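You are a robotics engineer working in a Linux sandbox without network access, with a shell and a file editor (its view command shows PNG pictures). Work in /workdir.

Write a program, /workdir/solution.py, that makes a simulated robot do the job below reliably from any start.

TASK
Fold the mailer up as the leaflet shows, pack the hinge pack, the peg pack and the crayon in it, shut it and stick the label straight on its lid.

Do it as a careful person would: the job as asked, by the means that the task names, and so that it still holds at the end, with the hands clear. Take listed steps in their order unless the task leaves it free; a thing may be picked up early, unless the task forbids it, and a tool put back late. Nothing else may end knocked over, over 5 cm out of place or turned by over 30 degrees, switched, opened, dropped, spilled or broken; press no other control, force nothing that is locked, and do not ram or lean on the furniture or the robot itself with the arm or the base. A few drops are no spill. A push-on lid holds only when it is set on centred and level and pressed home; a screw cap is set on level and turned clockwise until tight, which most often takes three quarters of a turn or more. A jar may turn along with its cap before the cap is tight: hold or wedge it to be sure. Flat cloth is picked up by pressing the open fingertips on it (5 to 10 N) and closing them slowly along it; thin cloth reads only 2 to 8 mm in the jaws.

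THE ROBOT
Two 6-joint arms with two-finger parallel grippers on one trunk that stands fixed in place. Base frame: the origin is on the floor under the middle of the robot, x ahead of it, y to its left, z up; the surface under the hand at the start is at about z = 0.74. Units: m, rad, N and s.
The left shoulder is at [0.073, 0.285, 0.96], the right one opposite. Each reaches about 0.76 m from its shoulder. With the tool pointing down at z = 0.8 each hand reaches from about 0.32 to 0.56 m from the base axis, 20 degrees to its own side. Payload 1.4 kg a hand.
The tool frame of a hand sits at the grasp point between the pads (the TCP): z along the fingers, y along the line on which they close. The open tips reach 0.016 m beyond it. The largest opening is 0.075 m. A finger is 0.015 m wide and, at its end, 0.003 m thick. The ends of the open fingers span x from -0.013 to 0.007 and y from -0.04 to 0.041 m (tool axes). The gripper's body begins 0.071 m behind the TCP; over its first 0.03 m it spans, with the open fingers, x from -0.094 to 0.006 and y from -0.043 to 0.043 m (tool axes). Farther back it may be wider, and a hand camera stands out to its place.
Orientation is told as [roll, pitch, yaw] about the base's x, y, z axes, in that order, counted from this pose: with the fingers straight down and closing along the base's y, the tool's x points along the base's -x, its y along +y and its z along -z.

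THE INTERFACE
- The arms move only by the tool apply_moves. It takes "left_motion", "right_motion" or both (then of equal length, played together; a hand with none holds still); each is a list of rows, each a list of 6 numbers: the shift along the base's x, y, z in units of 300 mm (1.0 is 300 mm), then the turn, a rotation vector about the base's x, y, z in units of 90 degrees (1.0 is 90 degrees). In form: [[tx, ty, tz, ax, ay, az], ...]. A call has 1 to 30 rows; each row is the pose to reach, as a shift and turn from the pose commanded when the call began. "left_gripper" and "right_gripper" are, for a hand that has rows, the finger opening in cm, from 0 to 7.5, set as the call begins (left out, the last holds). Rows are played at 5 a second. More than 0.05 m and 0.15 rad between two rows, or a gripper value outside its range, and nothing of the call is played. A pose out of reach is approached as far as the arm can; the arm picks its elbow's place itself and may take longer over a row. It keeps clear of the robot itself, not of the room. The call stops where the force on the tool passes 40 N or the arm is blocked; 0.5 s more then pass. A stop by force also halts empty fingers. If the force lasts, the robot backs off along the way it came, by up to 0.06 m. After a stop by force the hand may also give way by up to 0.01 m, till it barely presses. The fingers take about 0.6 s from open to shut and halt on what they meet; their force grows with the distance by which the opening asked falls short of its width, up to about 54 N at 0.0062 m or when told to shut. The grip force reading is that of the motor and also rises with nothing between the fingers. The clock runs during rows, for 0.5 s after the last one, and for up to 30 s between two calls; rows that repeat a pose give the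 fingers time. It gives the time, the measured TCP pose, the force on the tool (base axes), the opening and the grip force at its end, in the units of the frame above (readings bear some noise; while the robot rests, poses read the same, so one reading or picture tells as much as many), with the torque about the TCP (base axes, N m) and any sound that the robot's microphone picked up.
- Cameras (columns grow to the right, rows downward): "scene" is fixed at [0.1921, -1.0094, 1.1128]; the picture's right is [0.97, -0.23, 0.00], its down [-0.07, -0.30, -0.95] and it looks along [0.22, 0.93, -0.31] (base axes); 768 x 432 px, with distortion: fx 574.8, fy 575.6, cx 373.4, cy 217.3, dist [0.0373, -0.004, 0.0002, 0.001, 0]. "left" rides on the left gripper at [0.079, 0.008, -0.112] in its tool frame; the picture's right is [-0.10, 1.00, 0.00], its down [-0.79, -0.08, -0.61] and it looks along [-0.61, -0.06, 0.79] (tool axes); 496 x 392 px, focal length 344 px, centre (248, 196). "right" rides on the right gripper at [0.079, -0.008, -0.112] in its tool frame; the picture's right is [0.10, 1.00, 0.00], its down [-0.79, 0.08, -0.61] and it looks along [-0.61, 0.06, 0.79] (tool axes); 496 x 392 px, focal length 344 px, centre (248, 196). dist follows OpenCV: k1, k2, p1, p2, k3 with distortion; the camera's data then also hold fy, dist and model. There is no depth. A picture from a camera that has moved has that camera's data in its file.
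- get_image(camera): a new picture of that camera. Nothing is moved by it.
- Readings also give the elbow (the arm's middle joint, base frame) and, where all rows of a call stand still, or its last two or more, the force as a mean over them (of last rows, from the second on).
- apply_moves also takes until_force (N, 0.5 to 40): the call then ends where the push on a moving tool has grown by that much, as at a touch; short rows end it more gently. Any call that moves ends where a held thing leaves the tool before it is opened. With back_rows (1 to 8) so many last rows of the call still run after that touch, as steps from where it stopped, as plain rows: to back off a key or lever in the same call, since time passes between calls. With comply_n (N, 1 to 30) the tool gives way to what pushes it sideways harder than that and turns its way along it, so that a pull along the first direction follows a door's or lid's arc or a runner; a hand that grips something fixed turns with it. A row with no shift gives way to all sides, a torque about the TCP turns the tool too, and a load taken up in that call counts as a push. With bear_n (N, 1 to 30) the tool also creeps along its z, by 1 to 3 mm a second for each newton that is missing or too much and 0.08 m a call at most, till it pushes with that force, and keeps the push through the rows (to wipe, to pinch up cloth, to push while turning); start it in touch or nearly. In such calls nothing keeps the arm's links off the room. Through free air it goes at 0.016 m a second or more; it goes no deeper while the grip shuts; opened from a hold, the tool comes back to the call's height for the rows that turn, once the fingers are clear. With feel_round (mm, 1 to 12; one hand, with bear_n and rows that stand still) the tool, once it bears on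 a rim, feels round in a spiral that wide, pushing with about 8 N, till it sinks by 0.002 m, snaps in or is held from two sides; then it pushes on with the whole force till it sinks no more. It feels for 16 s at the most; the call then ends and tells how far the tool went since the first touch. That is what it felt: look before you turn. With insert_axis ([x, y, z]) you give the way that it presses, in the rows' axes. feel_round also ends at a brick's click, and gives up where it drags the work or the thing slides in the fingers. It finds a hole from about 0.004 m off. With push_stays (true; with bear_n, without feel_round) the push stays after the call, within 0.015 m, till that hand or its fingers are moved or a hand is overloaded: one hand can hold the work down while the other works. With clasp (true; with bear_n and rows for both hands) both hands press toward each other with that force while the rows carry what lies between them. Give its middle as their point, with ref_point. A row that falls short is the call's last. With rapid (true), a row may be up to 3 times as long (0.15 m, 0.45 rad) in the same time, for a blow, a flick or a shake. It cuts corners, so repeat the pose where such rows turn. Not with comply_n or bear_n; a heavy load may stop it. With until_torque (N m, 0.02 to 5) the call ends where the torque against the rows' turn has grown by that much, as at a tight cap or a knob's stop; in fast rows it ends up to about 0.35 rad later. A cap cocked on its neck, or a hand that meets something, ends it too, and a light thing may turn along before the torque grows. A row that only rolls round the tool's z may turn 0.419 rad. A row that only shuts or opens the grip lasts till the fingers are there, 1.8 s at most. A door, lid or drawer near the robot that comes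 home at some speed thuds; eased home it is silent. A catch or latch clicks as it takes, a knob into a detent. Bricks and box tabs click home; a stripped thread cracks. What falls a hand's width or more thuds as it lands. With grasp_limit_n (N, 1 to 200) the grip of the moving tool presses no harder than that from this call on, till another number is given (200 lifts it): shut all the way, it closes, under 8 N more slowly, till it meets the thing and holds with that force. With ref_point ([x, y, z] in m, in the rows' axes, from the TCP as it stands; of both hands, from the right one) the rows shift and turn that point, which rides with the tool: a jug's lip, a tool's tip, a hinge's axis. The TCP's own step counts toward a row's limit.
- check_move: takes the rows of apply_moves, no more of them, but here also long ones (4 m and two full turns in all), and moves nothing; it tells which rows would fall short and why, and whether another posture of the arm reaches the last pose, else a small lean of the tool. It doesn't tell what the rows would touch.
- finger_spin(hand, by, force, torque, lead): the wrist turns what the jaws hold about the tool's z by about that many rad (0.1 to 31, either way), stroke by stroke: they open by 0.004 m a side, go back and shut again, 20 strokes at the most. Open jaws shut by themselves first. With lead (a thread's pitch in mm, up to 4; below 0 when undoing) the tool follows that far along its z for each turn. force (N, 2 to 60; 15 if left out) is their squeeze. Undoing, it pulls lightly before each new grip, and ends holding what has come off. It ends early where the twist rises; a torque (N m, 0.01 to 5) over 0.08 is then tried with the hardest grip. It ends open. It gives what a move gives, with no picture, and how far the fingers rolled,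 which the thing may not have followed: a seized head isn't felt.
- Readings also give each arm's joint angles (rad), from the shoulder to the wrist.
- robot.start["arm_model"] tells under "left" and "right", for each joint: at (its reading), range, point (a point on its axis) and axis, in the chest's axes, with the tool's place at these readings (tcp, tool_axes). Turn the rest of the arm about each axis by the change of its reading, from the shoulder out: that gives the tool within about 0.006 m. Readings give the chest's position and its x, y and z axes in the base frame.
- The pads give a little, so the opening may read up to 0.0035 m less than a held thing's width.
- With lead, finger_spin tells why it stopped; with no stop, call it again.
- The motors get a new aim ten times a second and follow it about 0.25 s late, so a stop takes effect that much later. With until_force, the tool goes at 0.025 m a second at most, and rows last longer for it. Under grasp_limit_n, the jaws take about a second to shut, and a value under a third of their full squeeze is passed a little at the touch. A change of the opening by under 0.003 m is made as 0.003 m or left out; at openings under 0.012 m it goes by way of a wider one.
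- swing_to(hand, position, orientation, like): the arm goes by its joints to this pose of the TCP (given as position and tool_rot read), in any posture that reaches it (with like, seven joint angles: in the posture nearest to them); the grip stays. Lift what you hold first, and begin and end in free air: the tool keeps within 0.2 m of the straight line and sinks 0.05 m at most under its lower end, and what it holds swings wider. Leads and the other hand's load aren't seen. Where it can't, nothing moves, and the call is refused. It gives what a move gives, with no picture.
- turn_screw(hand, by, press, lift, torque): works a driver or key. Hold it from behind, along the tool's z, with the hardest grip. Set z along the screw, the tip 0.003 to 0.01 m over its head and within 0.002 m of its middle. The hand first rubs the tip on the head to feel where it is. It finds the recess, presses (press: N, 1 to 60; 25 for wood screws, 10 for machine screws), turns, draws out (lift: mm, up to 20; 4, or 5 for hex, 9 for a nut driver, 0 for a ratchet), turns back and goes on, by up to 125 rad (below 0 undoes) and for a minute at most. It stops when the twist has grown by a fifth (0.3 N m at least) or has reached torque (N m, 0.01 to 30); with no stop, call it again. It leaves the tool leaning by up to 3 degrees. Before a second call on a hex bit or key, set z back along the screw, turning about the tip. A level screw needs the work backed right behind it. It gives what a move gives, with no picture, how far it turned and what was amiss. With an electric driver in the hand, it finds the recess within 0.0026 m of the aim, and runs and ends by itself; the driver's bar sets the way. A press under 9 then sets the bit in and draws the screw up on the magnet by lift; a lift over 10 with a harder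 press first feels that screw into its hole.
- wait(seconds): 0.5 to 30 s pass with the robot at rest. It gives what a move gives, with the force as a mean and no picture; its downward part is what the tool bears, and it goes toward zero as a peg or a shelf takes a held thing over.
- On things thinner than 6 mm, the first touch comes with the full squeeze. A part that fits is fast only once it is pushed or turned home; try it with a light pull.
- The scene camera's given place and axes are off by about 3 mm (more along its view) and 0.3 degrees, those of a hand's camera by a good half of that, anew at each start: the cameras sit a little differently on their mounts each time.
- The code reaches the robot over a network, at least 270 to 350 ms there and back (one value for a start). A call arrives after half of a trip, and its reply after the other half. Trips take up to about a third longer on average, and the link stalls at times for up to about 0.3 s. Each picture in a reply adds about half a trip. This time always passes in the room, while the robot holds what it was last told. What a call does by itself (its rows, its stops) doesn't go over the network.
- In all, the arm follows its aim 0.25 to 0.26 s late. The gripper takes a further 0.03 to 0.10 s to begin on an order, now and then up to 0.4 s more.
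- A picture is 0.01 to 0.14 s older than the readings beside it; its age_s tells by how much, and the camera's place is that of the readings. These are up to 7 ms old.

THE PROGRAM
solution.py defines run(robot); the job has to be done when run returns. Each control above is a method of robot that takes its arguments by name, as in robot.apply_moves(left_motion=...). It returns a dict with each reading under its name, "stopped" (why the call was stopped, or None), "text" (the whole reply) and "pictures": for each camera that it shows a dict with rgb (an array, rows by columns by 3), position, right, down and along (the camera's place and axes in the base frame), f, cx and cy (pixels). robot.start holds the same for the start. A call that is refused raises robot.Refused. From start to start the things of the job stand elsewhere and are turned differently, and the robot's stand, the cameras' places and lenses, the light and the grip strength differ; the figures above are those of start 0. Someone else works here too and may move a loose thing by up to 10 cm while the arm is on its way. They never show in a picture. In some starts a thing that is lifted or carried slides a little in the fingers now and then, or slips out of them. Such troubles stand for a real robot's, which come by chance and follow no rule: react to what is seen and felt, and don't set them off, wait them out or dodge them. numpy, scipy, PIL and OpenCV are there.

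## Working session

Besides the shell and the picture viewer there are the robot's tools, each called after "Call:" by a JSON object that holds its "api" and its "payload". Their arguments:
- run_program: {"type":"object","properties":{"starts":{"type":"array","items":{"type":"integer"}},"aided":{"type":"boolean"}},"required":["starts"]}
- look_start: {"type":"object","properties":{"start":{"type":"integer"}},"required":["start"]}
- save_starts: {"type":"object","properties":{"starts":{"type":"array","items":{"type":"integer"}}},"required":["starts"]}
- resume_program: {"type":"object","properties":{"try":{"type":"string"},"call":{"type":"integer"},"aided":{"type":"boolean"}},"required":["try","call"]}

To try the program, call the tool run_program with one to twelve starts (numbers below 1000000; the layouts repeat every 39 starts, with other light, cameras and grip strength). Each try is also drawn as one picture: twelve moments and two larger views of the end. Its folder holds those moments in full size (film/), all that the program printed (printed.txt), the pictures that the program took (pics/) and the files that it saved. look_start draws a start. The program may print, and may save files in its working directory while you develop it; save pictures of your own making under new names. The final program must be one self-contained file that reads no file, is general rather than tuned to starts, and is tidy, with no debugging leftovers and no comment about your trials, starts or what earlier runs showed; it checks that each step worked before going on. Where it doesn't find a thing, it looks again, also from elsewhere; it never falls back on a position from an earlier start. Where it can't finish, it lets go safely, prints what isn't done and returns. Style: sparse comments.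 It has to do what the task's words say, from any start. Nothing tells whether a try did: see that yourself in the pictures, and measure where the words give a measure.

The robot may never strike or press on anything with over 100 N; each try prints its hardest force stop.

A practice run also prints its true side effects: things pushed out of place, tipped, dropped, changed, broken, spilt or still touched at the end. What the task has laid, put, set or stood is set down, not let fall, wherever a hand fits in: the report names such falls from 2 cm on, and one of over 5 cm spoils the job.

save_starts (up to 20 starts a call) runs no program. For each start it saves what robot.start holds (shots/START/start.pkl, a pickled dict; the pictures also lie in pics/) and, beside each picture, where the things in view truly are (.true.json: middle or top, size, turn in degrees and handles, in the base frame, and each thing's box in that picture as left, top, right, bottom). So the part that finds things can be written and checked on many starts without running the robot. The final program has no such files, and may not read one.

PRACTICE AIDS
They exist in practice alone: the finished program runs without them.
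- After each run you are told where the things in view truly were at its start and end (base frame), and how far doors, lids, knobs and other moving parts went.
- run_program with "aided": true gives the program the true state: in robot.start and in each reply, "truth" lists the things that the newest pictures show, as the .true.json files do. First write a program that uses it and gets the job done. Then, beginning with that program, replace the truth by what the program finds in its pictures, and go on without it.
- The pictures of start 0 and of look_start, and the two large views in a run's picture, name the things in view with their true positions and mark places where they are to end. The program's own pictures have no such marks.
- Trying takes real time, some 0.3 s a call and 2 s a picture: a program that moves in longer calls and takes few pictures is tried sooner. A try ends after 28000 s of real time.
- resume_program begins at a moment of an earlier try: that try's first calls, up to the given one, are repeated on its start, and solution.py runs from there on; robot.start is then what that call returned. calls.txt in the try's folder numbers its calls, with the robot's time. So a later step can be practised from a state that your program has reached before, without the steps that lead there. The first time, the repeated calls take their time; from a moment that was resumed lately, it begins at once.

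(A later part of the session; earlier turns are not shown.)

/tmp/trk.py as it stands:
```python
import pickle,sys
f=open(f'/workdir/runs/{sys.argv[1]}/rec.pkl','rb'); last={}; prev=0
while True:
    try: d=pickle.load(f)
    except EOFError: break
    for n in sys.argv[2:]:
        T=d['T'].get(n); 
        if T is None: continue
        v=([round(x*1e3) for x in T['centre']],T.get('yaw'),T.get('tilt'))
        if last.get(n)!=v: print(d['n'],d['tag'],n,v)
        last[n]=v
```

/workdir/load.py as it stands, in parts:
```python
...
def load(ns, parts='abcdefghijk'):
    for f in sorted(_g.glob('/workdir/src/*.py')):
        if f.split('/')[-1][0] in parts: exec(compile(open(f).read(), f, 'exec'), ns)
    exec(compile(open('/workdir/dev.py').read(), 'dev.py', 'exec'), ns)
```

View /workdir/runs/069_start122/film.png

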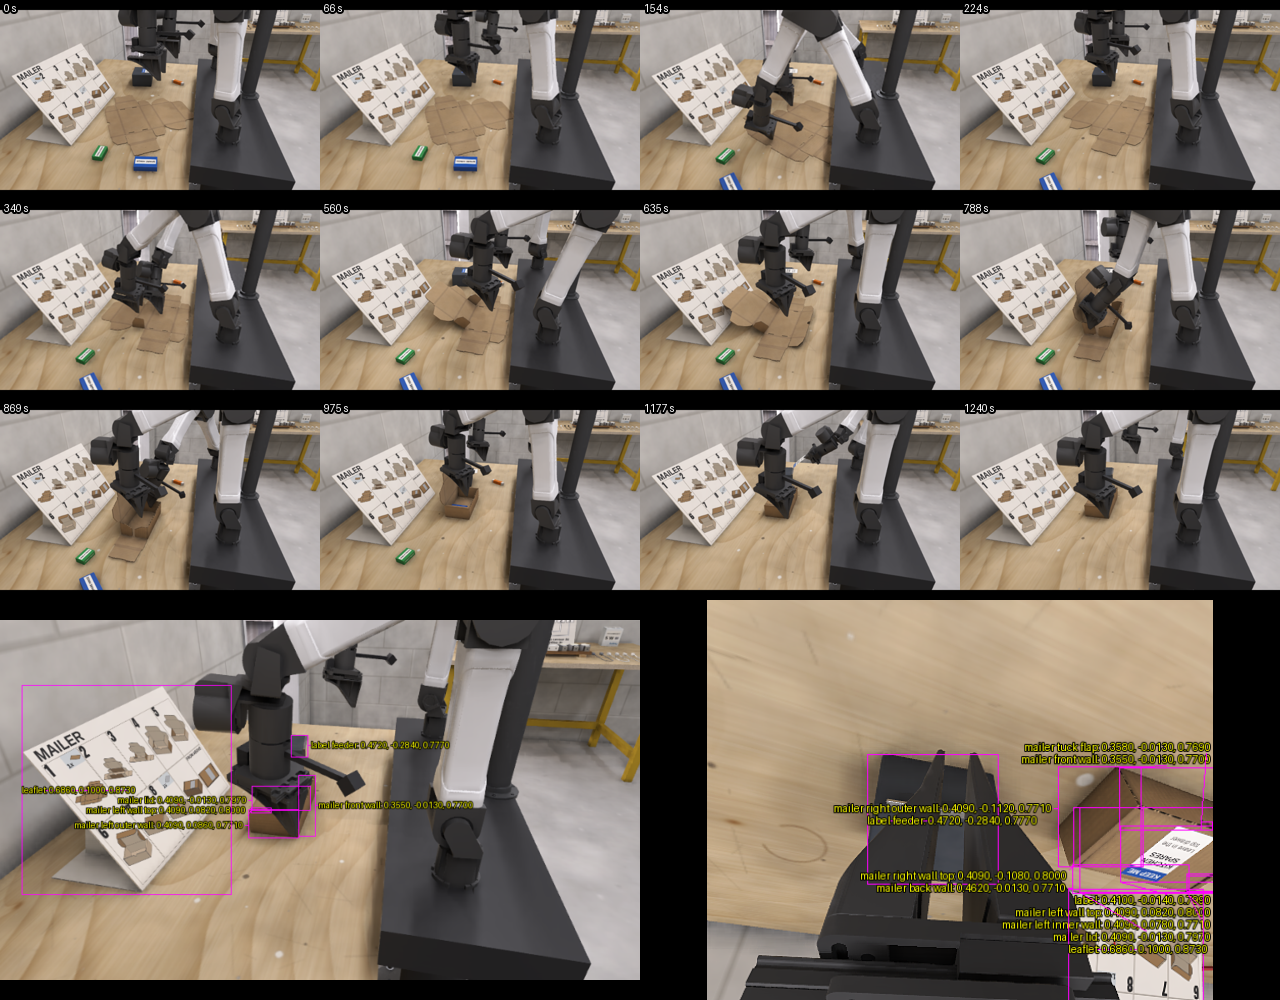

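```bash
cd /workdir; for r in 069_start122 069_start127 069_start130; do ./lg $r 1 170 | grep -E "OUT OF|stroke|grasp|TROUBLE" | cut -c1-200; done
```

```text
   grasp hinge pack (-1, array([285.1, 356.3, 191. ]), -15)
   grasp peg pack (-1, array([459. , 348.6,  92. ]), 0)
   grasp peg pack (-1, array([457.7, 349.6,  92. ]), 0)
   grasp peg pack (-1, array([507.3, 277.2,  94. ]), 0)
   stroke [413.6 112.3 121.5] [270. 180. 185.] goal [290.  70. 270.] [array([515.7, 104.5, 322.5, 267.9]), array([323.6, -66.1, 389.4,  19.8])]
   stroke [305.9 192.9 169.2] [280. 180. 220.] goal [290.  70. 270.] [array([435.9, 249.5, 318.2, 316.5]), array([305. , -51.3, 468.7,  25.1])]
   stroke [ 278.9  188.1 -146.7] [290.  70. -90.] goal [290.  70. -90.] [array([449.9, 273.9, 312. , 260. ]), array([284.4, -11.6, 460. , -35. ])]
   stroke [280.1  84.9 -99. ] [290.  70. -90.] goal [290.  70. -90.] [array([331.5, 269.1, 312. , 260. ]), array([431.6, -45.4, 460. , -35. ])]
160 raise t439 L(-95,41,36) d(10,25,18) F(-1,-1,13) g2  left OUT OF REACH: row 8 (row  M294,69,-93 B=66
167 raise t451 L(-94,38,35) d(11,26,19) F(-0,1,10) g2  left OUT OF REACH: row 9 (row  M294,69,-93 B=69
174 raise t462 L(-95,37,34) d(11,25,18) F(-1,-0,9) g2  left OUT OF REACH: row 9 (row  M294,69,-93 B=67
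181 raise t473 L(-95,38,35) d(11,26,19) F(0,-2,14) g2  left OUT OF REACH: row 9 (row  M294,69,-93 B=67
195 raise t503 L(-94,37,37) d(12,26,21) F(-1,-2,14) g2  left OUT OF REACH: row 9 (row  M294,70,-93 B=73
202 raise t514 L(-95,37,36) d(11,25,20) F(-1,-1,13) g2  left OUT OF REACH: row 9 (row  M295,70,-93 B=70
209 raise t525 L(-95,38,35) d(11,26,20) F(-2,-2,11) g2  left OUT OF REACH: row 9 (row  M295,70,-93 B=70
216 raise t537 L(-95,38,36) d(11,27,20) F(-2,-1,14) g2  left OUT OF REACH: row 9 (row  M295,70,-93 B=70
223 raise t549 L(-95,38,35) d(11,26,19) F(-1,-2,12) g2  left OUT OF REACH: row 9 (row  M295,70,-93 B=70
   stroke [287.   78.6 -91.8] [360. 130. -90.] goal [360. 130. -90.] [array([292.8, 268.5, 360. , 320. ]), array([283.1, -48.3, 360. ,   3. ])]
   stroke [343.9 119.7 -90.5] [360. 130. -90.] goal [360. 130. -90.] [array([323.6, 309.9, 338. , 320. ]), array([320.1, -70.1, 338. , -60. ])]
   grasp hinge pack (-1, array([ 410.6,  484.1, -223.1]), 29)
   grasp peg pack (-1, array([498.8, 362.7, 257. ]), 29)
   grasp crayon None
   grasp crayon (1, array([ 248.4, -280.8,  149. ]), -15)
   grasp crayon (1, array([ 406.4, -410.2,  126.8]), 29)
   grasp crayon (1, array([ 422.7, -429.9,  127. ]), 29)
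452 off t1089 L(-61,57,113) d(104,1,3) F(1,-1,0) g50  left OUT OF REACH: row 1 (row  M408,-8,-92 wR=172 B?=90 F?=89
   grasp hinge pack (-1, array([300.7, 212.4,  91. ]), 0)
   grasp peg pack (-1, array([420.5, 279. , 194. ]), 0)
   grasp crayon (1, array([ 382.8, -272. ,  102. ]), 0)
   stroke [453.6 -82.  -23.1] [373.3 -26.7 -85. ] goal [380. -20. -90.] [array([377.3,  37.4, 442.8,  96.9]), array([ 529.8, -201.5,  303.8, -150.2])]
61 drag t155 L(-125,63,0) d(-3,-36,17) F(-4,-6,8) g0 R(130,-52,4) d(12,63,14) F(2,6,8) g0  right OUT OF REACH: row 25 (ro M382,-45,-62 
   stroke [390.4 -44.1 -63.8] [380. -20. -90.] goal [380. -20. -90.] [array([306.6, 126.4, 380. , 170. ]), array([ 454.5, -224.3,  358. , -210. ])]
   stroke [384.6 -23.7 -84.2] [380. -20. -90.] goal [380. -20. -90.] [array([343.4, 163.1, 358. , 170. ]), array([ 382. , -214.9,  358. , -210. ])]
   grasp hinge pack (-1, array([453.6, 378.1, 192. ]), 29)
   grasp peg pack (-1, array([499.1, 290.2, 177. ]), 29)
   grasp peg pack (-1, array([499.6, 290. , 178. ]), 29)
   grasp peg pack (-1, array([567.7, 281. , 178. ]), 29)
   grasp crayon (1, array([ 418.7, -387. ,   97. ]), 29)
   grasp hinge pack (-1, array([460.1, 264.4, 208. ]), 0)
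   grasp crayon (1, array([ 333.2, -296.9,  302. ]), -15)
   stroke [ 279.7  -26.6 -107.1] [300.  60. -90.] goal [300.  60. -90.] [array([335.4, 155.1, 300. , 250. ]), array([ 321.8, -161.9,  380. ,  -57. ])]
   stroke [299.2  57.7 -91.6] [380.  90. -90.] goal [380.  90. -90.] [array([304.5, 247.6, 380. , 280. ]), array([ 294. , -132.2,  380. , -100. ])]
   stroke [366.1  85.  -90.8] [380.  90. -90.] goal [380.  90. -90.] [array([346.8, 275.3, 358. , 280. ]), array([ 341.5, -104.7,  358. , -100. ])]
   grasp hinge pack (-1, array([ 414.6,  472.4, -154.1]), 29)
   grasp peg pack (-1, array([464.3, 372.7, 254. ]), 29)
   grasp crayon None
   grasp crayon (1, array([ 413.5, -421.8,   90. ]), 0)
   grasp crayon (1, array([ 406.3, -427. ,  126. ]), 0)
   grasp crayon (1, array([ 429.4, -437.9,  159.5]), 29)
446 off t1136 L(-2,30,65) d(88,2,-55) F(-1,-1,0) g0 R(87,-73,123) d(-29,3,-4) F(-0,1,-1) g10  right OUT OF REACH: row 4 (row 
```

```bash
cd /workdir && ./lg 069_start122 1 190 | awk '/^15[2-9] |^16[0-9] |^17[0-3] /' ; echo; ./lg 069_start122 1 190 | awk '/^44[4-9] |^45[0-9] |^46[0-2] /'; echo;  ./lg 069_start130 1 190 | awk '/^44[0-9] |^45[0-2] /'
```

```text
152 down t422 L(-98,81,24) d(-2,1,1) F(-0,-4,1) g32  M294,68,-93 
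153 pinch t423 L(-96,81,23) d(0,0,0) F(-1,-0,-0) g2  M294,69,-93 
154 raise t428 L(-95,53,38) d(9,21,17) F(0,-1,9) g2  M294,69,-93 B=48
155 ease t431 L(-96,69,34) d(0,1,2) F(-0,-0,1) g2  M294,69,-93 B=25
156 off t432 L(-97,68,69) d(-1,-3,-3) F(1,0,-1) g32  M294,69,-93 B=21
157 over t434 L(-96,70,72) d(-0,-0,-1) F(0,-0,0) g32  M294,69,-93 B=21
158 down t436 L(-96,71,32) d(-1,1,1) F(-0,-2,1) g32  M294,69,-93 B=21
159 pinch t437 L(-96,70,31) d(-1,0,1) F(-1,-1,1) g2  M294,69,-93 B=21
160 raise t439 L(-95,41,36) d(10,25,18) F(-1,-1,13) g2  left OUT OF REACH: row 8 (row  M294,69,-93 B=66
162 ease t442 L(-96,61,35) d(-0,-0,1) F(-1,-2,1) g2  M294,69,-93 B=36
163 off t444 L(-97,62,73) d(-1,-2,-2) F(-0,-1,-0) g32  M294,69,-93 B=28
164 over t446 L(-96,65,76) d(-0,1,0) F(1,0,1) g32  M294,69,-93 B=28
165 down t447 L(-95,65,35) d(1,1,2) F(1,-0,1) g32  M294,69,-93 B=28
166 pinch t448 L(-96,64,34) d(0,0,1) F(-1,-1,1) g2  M294,69,-93 B=28
167 raise t451 L(-94,38,35) d(11,26,19) F(-0,1,10) g2  left OUT OF REACH: row 9 (row  M294,69,-93 B=69
169 ease t454 L(-96,58,36) d(-0,-0,2) F(-0,-1,-0) g2  M294,69,-93 B=37
170 off t456 L(-95,60,76) d(1,-0,0) F(1,-1,-1) g32  M294,69,-93 B=32
171 over t457 L(-96,62,77) d(0,1,1) F(2,2,-1) g32  M294,69,-93 B=32
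172 down t458 L(-95,61,36) d(1,0,2) F(0,-1,0) g32  M294,69,-93 B=32
173 pinch t460 L(-96,60,35) d(-0,-1,1) F(-2,-1,0) g2  M294,69,-93 B=32

444 beside t1070 L(-158,55,160) d(-1,-0,1) F(-1,-0,0) g40  M405,-7,-91 B?=89 F?=89
445 around t1073 L(-62,56,114) d(-0,1,4) F(-1,-1,1) g40  M405,-7,-91 B=89 F=89
446 pinch t1074 L(-62,55,113) d(-0,0,3) F(-1,-1,1) g2  M406,-7,-91 B=89 F=89
447 beside t1079 R(164,80,112) d(-1,-0,2) F(-1,-0,-0) g50  M407,-8,-91 B=89 F?=89
448 behind t1080 L(-63,56,111) d(7,7,22) F(-1,0,5) g2 R(122,98,108) d(0,-0,-1) F(1,2,-1) g50  M407,-8,-91 B=90 F?=89
449 sweep t1084 L(-59,55,112) d(-6,23,18) F(-3,-1,4) g2 R(66,59,114) d(7,-9,-7) F(1,-2,0) g50  M409,-9,-91 wR=140 B?=90 F?=89
450 close t1086 L(-60,56,112) d(2,12,19) F(-2,1,4) g2 R(63,50,111) d(3,-2,-3) F(1,1,1) g26  M409,-9,-91 wR=148 B?=90 F?=89
451 close t1087 L(-62,56,112) d(7,6,20) F(-1,-0,4) g2 R(66,52,110) d(-0,-2,1) F(1,-2,0) g5  M408,-8,-92 wR=172 B?=90 F?=89
452 off t1089 L(-61,57,113) d(104,1,3) F(1,-1,0) g50  left OUT OF REACH: row 1 (row  M408,-8,-92 wR=172 B?=90 F?=89
454 behind t1092 L(-124,95,105) d(-2,-4,-5) F(-0,1,1) g50 R(66,52,109) d(-10,7,20) F(-1,0,4) g5  M408,-8,-92 wR=172 B?=90 F?=89
455 sweep t1096 L(-67,61,114) d(-5,-5,-5) F(-1,-3,-0) g50 R(63,50,110) d(5,22,16) F(4,0,6) g5  M409,-8,-92 wL=136 wR=172 B?=90 F?=89
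456 close t1098 L(-66,50,109) d(-4,-1,-4) F(-1,-2,-0) g26 R(64,51,110) d(-3,10,17) F(0,3,4) g5  M411,-6,-94 wL=136 wR=172 B?=90 F?=89
457 close t1099 L(-68,54,109) d(-2,1,-0) F(-1,-1,1) g5 R(66,51,110) d(-9,4,17) F(-0,0,3) g5  M407,-8,-92 wL=172 wR=172 B?=90 F?=89
458 leave t1102 L(-68,54,108) d(7,4,19) F(-1,-1,4) g5 R(149,52,112) d(-1,-0,2) F(-1,-2,-0) g34  M410,-10,-89 wL=172 wR=103 B?=90 F?=89
459 look t1107 R(196,-69,168) d(1,1,-2) F(1,0,-1) g0  M410,-10,-89 wL=172 wR=103 B=90 F=90
460 img right M410,-10,-89 wL=172 wR=103 B=90 F=90
461 img scene M410,-10,-89 wL=172 wR=103 B=90 F=90
462 lean t1111 L(-66,21,100) d(11,17,38) F(2,1,6) g5  M414,-12,-87 wL=172 L=33 wR=103 B=91 F=90

440 aim t1119 R(-3,-17,119) d(2,-1,-0) F(1,-0,1) g0  
441 img left 
442 arc t1125 R(-7,-30,75) d(-2,4,12) F(1,-2,5) g0  
443 press t1129 L(-2,29,62) d(15,18,33) F(-1,0,10) g0  
444 open t1131 R(-6,-25,79) d(-1,6,12) F(1,-1,2) g10  
445 away t1134 R(-5,-76,106) d(0,0,-1) F(1,1,-2) g10  
446 off t1136 L(-2,30,65) d(88,2,-55) F(-1,-1,0) g0 R(87,-73,123) d(-29,3,-4) F(-0,1,-1) g10  right OUT OF REACH: row 4 (row 
449 aside t1143 R(323,-90,168) d(-5,-0,-2) F(-0,-1,-0) g10  
450 over t1147 L(-0,42,89) d(-0,2,4) F(-0,-0,0) g34  
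451 dab t1151 L(-2,41,71) d(-2,1,-1) F(-2,-2,1) g34  
452 dab t1154 L(-3,22,69) d(-3,1,-3) F(1,2,-0) g34  
```

```bash
cd /workdir && cat > /tmp/dist.py <<'E'
import pickle,sys,glob,numpy as np
for run in sorted(sum([glob.glob(f'/workdir/runs/{a}*') for a in sys.argv[1:]],[])):
    try: f=open(run+'/rec.pkl','rb')
    except FileNotFoundError: continue
    last={}; out=[]; tags=[]; held=None
    while True:
        try: d=pickle.load(f)
        except EOFError: break
        tags.append((d['n'],d['tag']))
        for n in ('mailer','hinge pack','peg pack','crayon','label feeder','leaflet'):
            T=d['T'].get(n)
            if T is None or n not in d['seen']: continue
            v=np.array(T['centre'])*1e3
            if n in last:
                v0,k=last[n]; between={t for m,t in tags if m>k}
                if np.linalg.norm((v-v0)[:2])>18 and not between&({'drag','centre','turn','lower','under'} if n=='mailer' else {'carry','lift','centre','turn','lower','press','lean'}): out.append(f"{n[:5]} {np.linalg.norm((v-v0)[:2]):.0f}mm@{k}-{d['n']}{d['tag']}")
            last[n]=v,d['n']
        if d['tag'] in('lift','carry','lower') and d['r']['stopped'] and d['name']=='apply_moves': out.append(f"{d['n']}{d['tag']}:{d['r']['stopped'][28:60]}")
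    print(run.split('/')[-1],*out,sep=' | ')
E
python /tmp/dist.py 064 065 066 067 069 | cut -c1-220
```

```text
064_start1
064_start10 | maile 22mm@264-267over
064_start13
064_start14
064_start15 | 347carry:): the held thing left the tool; | crayo 27mm@402-403open
064_start17 | 336carry:: the held thing left the tool; 
064_start2 | 278carry:d): the held thing left the tool
064_start3 | crayo 69mm@307-309near
064_start5
065_start0 | 34carry:: the held thing left the tool;  | hinge 56mm@306-308near | 334carry:: the held thing left the tool;  | peg p 19mm@398-399open | crayo 21mm@398-399open
065_start11
065_start12 | hinge 96mm@250-252near
065_start16
065_start4
065_start6 | crayo 61mm@46-48near | crayo 25mm@48-49down
065_start7
065_start8 | 57carry:): the held thing left the tool; | 384carry:): the held thing left the tool;
065_start9 | crayo 84mm@306-308near
066_start18
066_start19
066_start20
066_start21 | peg p 19mm@338-339open | crayo 25mm@338-339open
066_start22 | crayo 19mm@379-380open
066_start23
066_start24 | hinge 78mm@28-30near
066_start26 | hinge 70mm@285-287near | crayo 18mm@367-368open
066_start27
067_start65
067_start67 | crayo 21mm@348-349open
067_start68 | maile 146mm@216-217look | maile 26mm@217-221look
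067_start69
067_start70
067_start71
067_start72
067_start73
067_start74
069_start114 | crayo 19mm@338-339open | peg p 18mm@339-340open | crayo 25mm@339-340open
069_start115
069_start116
069_start118 | crayo 21mm@387-388open
069_start120 | crayo 82mm@290-292near
069_start121
069_start122 | peg p 57mm@37-39near | peg p 34mm@39-40down | maile 21mm@60-61
069_start127 | peg p 69mm@300-302near
069_start130 | crayo 19mm@396-397open
```

```bash
cd /workdir && for x in "064_start15 34[4-9]|35[01]" "065_start0 3[2-8]" "065_start0 33[2-8]" "065_start8 38[2-8]"; do set -- $x; echo "## $1"; ./lg $1 1 150 | grep -E "^($2) " | grep -v img | cut -c1-140; done; python /tmp/trk.py 065_start8 crayon | tail -12
```

```text
## 064_start15
344 down t896 R(445,-180,5) d(-0,-1,1) F(2,-0,1) g45  M399,-6,-91 F=89 B?=89
345 grip t899 R(445,-181,4) d(-0,-2,-0) F(1,1,-0) g18  M399,-6,-91 F=89 B?=89
346 lift t900 R(445,-180,29) d(-1,-1,-1) F(0,-0,-2) g18  M399,-6,-91 F=89 B?=89
347 carry t902 R(381,-150,79) d(328,-150,-1) F(-0,1,-0) g0 STOP5r held thing left the tool; the commanded p M399,-6,-91 F?=89 B?=89
351 look t910 L(-195,-70,170) d(-0,0,0) F(-0,-1,-0) g0 R(197,-68,171) d(2,2,1) F(1,-0,0) g0  M399,-6,-91 F?=89 B?=89
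## 065_start0
32 grip t79 L(-411,77,5) d(-1,1,1) F(-0,1,0) g44  M314,-171,-84 
33 lift t80 L(-412,74,27) d(-2,-2,-3) F(0,1,-2) g44  M314,-171,-84 
34 carry t83 L(-424,114,46) d(32,-86,1) F(-0,-0,0) g15 STOP4l held thing left the tool; the commanded p M314,-171,-84 
37 over t88 L(-413,72,92) d(0,1,2) F(0,-1,0) g75  M314,-171,-84 
## 065_start0
332 grip t848 L(-411,45,5) d(-0,0,1) F(0,0,0) g34  M401,0,-90 F=89 B?=89
333 lift t849 L(-409,41,25) d(1,-4,-5) F(-0,-0,-1) g34  M401,0,-90 F=89 B?=89
334 carry t852 L(-270,2,80) d(-282,2,-0) F(-0,1,-0) g22 STOP9l held thing left the tool; the commanded p M401,0,-90 F=89 B=89
338 look t858 L(-197,-69,171) d(-2,1,1) F(-0,0,-0) g0 R(194,-70,171) d(-1,-0,1) F(-0,-1,-0) g0  M401,0,-90 F?=89 B?=89
## 065_start8
382 grip t945 R(354,116,5) d(1,-1,1) F(-0,-2,1) g19  M402,7,-89 F?=89 B?=89
383 lift t946 R(354,113,23) d(2,-4,-7) F(-0,0,-1) g19  M402,7,-89 F?=89 B?=89
384 carry t948 R(322,91,102) d(268,91,22) F(0,3,-0) g9 STOP5r held thing left the tool; the commanded p M402,7,-89 F?=89 B?=89
388 look t955 L(-196,-70,170) d(-1,-0,-0) F(-0,-1,-0) g0 R(195,-70,168) d(-0,-0,-2) F(-1,-0,-0) g0  M402,7,-89 F?=89 B?=89
421 look crayon ([409, -53, 752], -177.0, 0)
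424 lean crayon ([418, -56, 752], -174.0, 0)
425 behind crayon ([419, -57, 752], -174.0, 0)
426 sweep crayon ([421, -58, 752], -174.0, 0)
427 sweep crayon ([421, -58, 753], -175.0, 0)
429 sweep crayon ([420, -58, 752], -174.0, 0)
430 sweep crayon ([419, -63, 752], -172.0, 0)
431 close crayon ([419, -63, 752], -171.0, 0)
432 lower crayon ([419, -61, 752], -172.0, 0)
433 leave crayon ([431, -57, 752], -170.0, 0)
437 open crayon ([430, -57, 752], -171.0, 0)
440 ease crayon ([438, -55, 752], -169.0, 0)
```

```bash
cd /workdir && awk 'length>128 && !/robot.log/ {print FILENAME":"FNR": "$0}' src/*.py | sed 's/^src\///'
```

```text
a_base.py:230:                                           orientation=list(reply[hand + '_tool_rot']), like=list(reply[hand + '_joint angles'])))
ca_things.py:59:                 spot, miss = fit_block(view, blob, (SLEEVE if name == 'crayon' else SIZES[name])[order], floor, name != 'crayon')
d_job.py:100:         start, end = self.rise(HAND[side], height), (pose[0] + EZ * max(0, TABLE + height - (pose[0] + pose[1] @ TIP)[2]), pose[1])
da_survey.py:33:         spot = spot_of(best(sum(ndimage.maximum_filter(m, (3, 11, 11), mode='wrap') + .2 * m for m in map(self.blank.match, views))))
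da_survey.py:57:             seen = np.vstack([v.sample(np.dstack([v.light, v.red, v.yellow, v.brown]), patch) for v in views if v.camera == camera])
db_carry.py:87:             down = near and np.linalg.norm(lag) < 15 and self.go('down', step=15, rest=1, retries=0, **{hand: (p + lag * (1, 1, 0), R)})
db_carry.py:125:         self.go('release', {hand: min(75, max(size[1], arm.width) + gap)}, grasp_limit_n=200, step=25, **{hand: [arm.aim] * 3 + [self.rise(hand, 100)]})
e_drag.py:7: TOUCHES = [(190, -22), (190, 0), (190, 22), (127, -25), (127, 0), (127, 25), (117, -80), (60, -83), (117, 80), (105, 170), (45, 240)]
e_drag.py:31:         front = (outside(x, 385, 395) / 3) ** 2 + (outside(y, -20, 40) / 14) ** 2 + met(8 * tall + loose * .02, FRONT_ROOM, [-90])[0]
e_drag.py:32:         back = (outside(x, 300, 395) / 3) ** 2 + (outside(y, -60, 60) / 10) ** 2 + met(8 * tall + loose * .02, BACK_ROOM, [-90])[0]
e_drag.py:40:         at = np.round([(wrap(self.spot[2]) + 180) / 5, (self.spot[0] - x[0, 0]) / 10, (self.spot[1] - y[0, 0]) / 10]).astype(int)
e_drag.py:95:                 self.stance(side, (.25, c, 1))(*p + z * EZ, -5 * EZ) for p in track[[0, len(track) // 2, -1]] for z in (0, 100)])
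e_drag.py:103:         both(lambda S, track: [S(*track[0] + 14 * EZ), S(*track[0] + 5 * EZ), S(*track[0] + CARD * EZ, -9 * EZ)], 'press', step=20)
f_fold.py:53:                                                     [rolled(w, angle)(*seat_of(w) + 15 * EZ), rolled(w, 0)(*seat_of(w) + 80 * EZ)], opening), 5))
f_fold.py:127:             first, steps = point(length + 10, 1), [(S, point(length + 8, 1.5), 0 * EZ), (S, point(length - 4, 1.5), -out * (force + 2))]
f_fold.py:130:             steps = [(S, point((length - 24) * cos(a), (length - 24) * sin(a)), -out * force * share) for a, share in ((start, 0), (start + 12, .6))]
f_fold.py:146:         self.against([(S, point(*place), 0 * EZ) for place in ((-15, length), (12, length + 18), (16, length + 38))], 'off', step=20)
f_fold.py:174:         top = self.easiest(-1, np.minimum(wall - first + vec(51, 46, 40, 33), UPRIGHT), lambda c: [at(c, first + c - wall)], 0, 4)
f_fold.py:216:         self.go('over', grip={S.hand: 0}, **{S.hand: [first(240, y, 70), first(240, y, 12)], other: self.tilted(-side, 9, -11 * EZ)}, step=25)
f_fold.py:334:                 self.thumb([(s, vec(45, -BASE_Y, 0), -EY, slant) for slant in (.1, .25, .4, .55) for s in (1, -1)], WALL, EX, 32, 28)
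f_fold.py:393:             self.look(side, guesses=[rolled] + [shape(52, 32, 72), shape(48, 50, 30), shape(45, 5, 5), shape(0, 0, 0)] * (self.rig.clicks - clicks < 2))
g_pack.py:24:         footprint = np.array([(x, y + SETBACK, 1) for x in np.linspace(-width, width, 5) for y in np.linspace(-length, length, 9)])
h_shut.py:16:         return self.on_lid(side, angle, (np.interp(x, (66, 120), (2.5 if side < 0 else 1.5, 1.3)), 1, 0), opening, (x, 50, gap), force)
h_shut.py:89:         away = [self.pliers(-1, 16, x, gap, angle=a)[1] for x, gap, a in ((70, 10, 52), (88, 10, 57), (108, 10, 63), (122, 5, 60))]
h_shut.py:90:         self.go('leave', grip={'left': 16}, step=14, rest=1, left=[holder[-1][0](*place) for place in away] + [self.stance(-1, (1.5, -.4, 1), EX)(135, 15, 100)],
h_shut.py:125:             self.look(sway=25, guesses=[{'lid': lid, 'tuck': tuck} for lid, tuck in ((91, 88), (82, 95), (72, 100), (62, 65), (45, 65))])
i_label.py:35:             return max([(min(self.ease(1, poses((a, *hold)), 20, ['label', 'box']), 7) - abs(a - 55) / 20, (a, *hold)) for a in leans])
i_label.py:176:         dabs = [[S(0, y, 70), S(0, y, 61)] + [S(0, y, 59, -7 * EZ)] * 2 + [S(0, y, 61), S(0, y, 72)] for y in (40, 21, 2, -17, -36)]
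i_label.py:178:             if self.travel(-1, S(0, 40, 85), 'over', grip={'left': 34}) and all(self.run(S, dab, 'dab', step=12) for dab in dabs):
l_main.py:9:         job.go('let go', {hand: min(75, arm.width + 16)}, grasp_limit_n=200, step=20, **{hand: [(p, R)] * 3 + [(p - 50 * R[:, 2], R)]})
```

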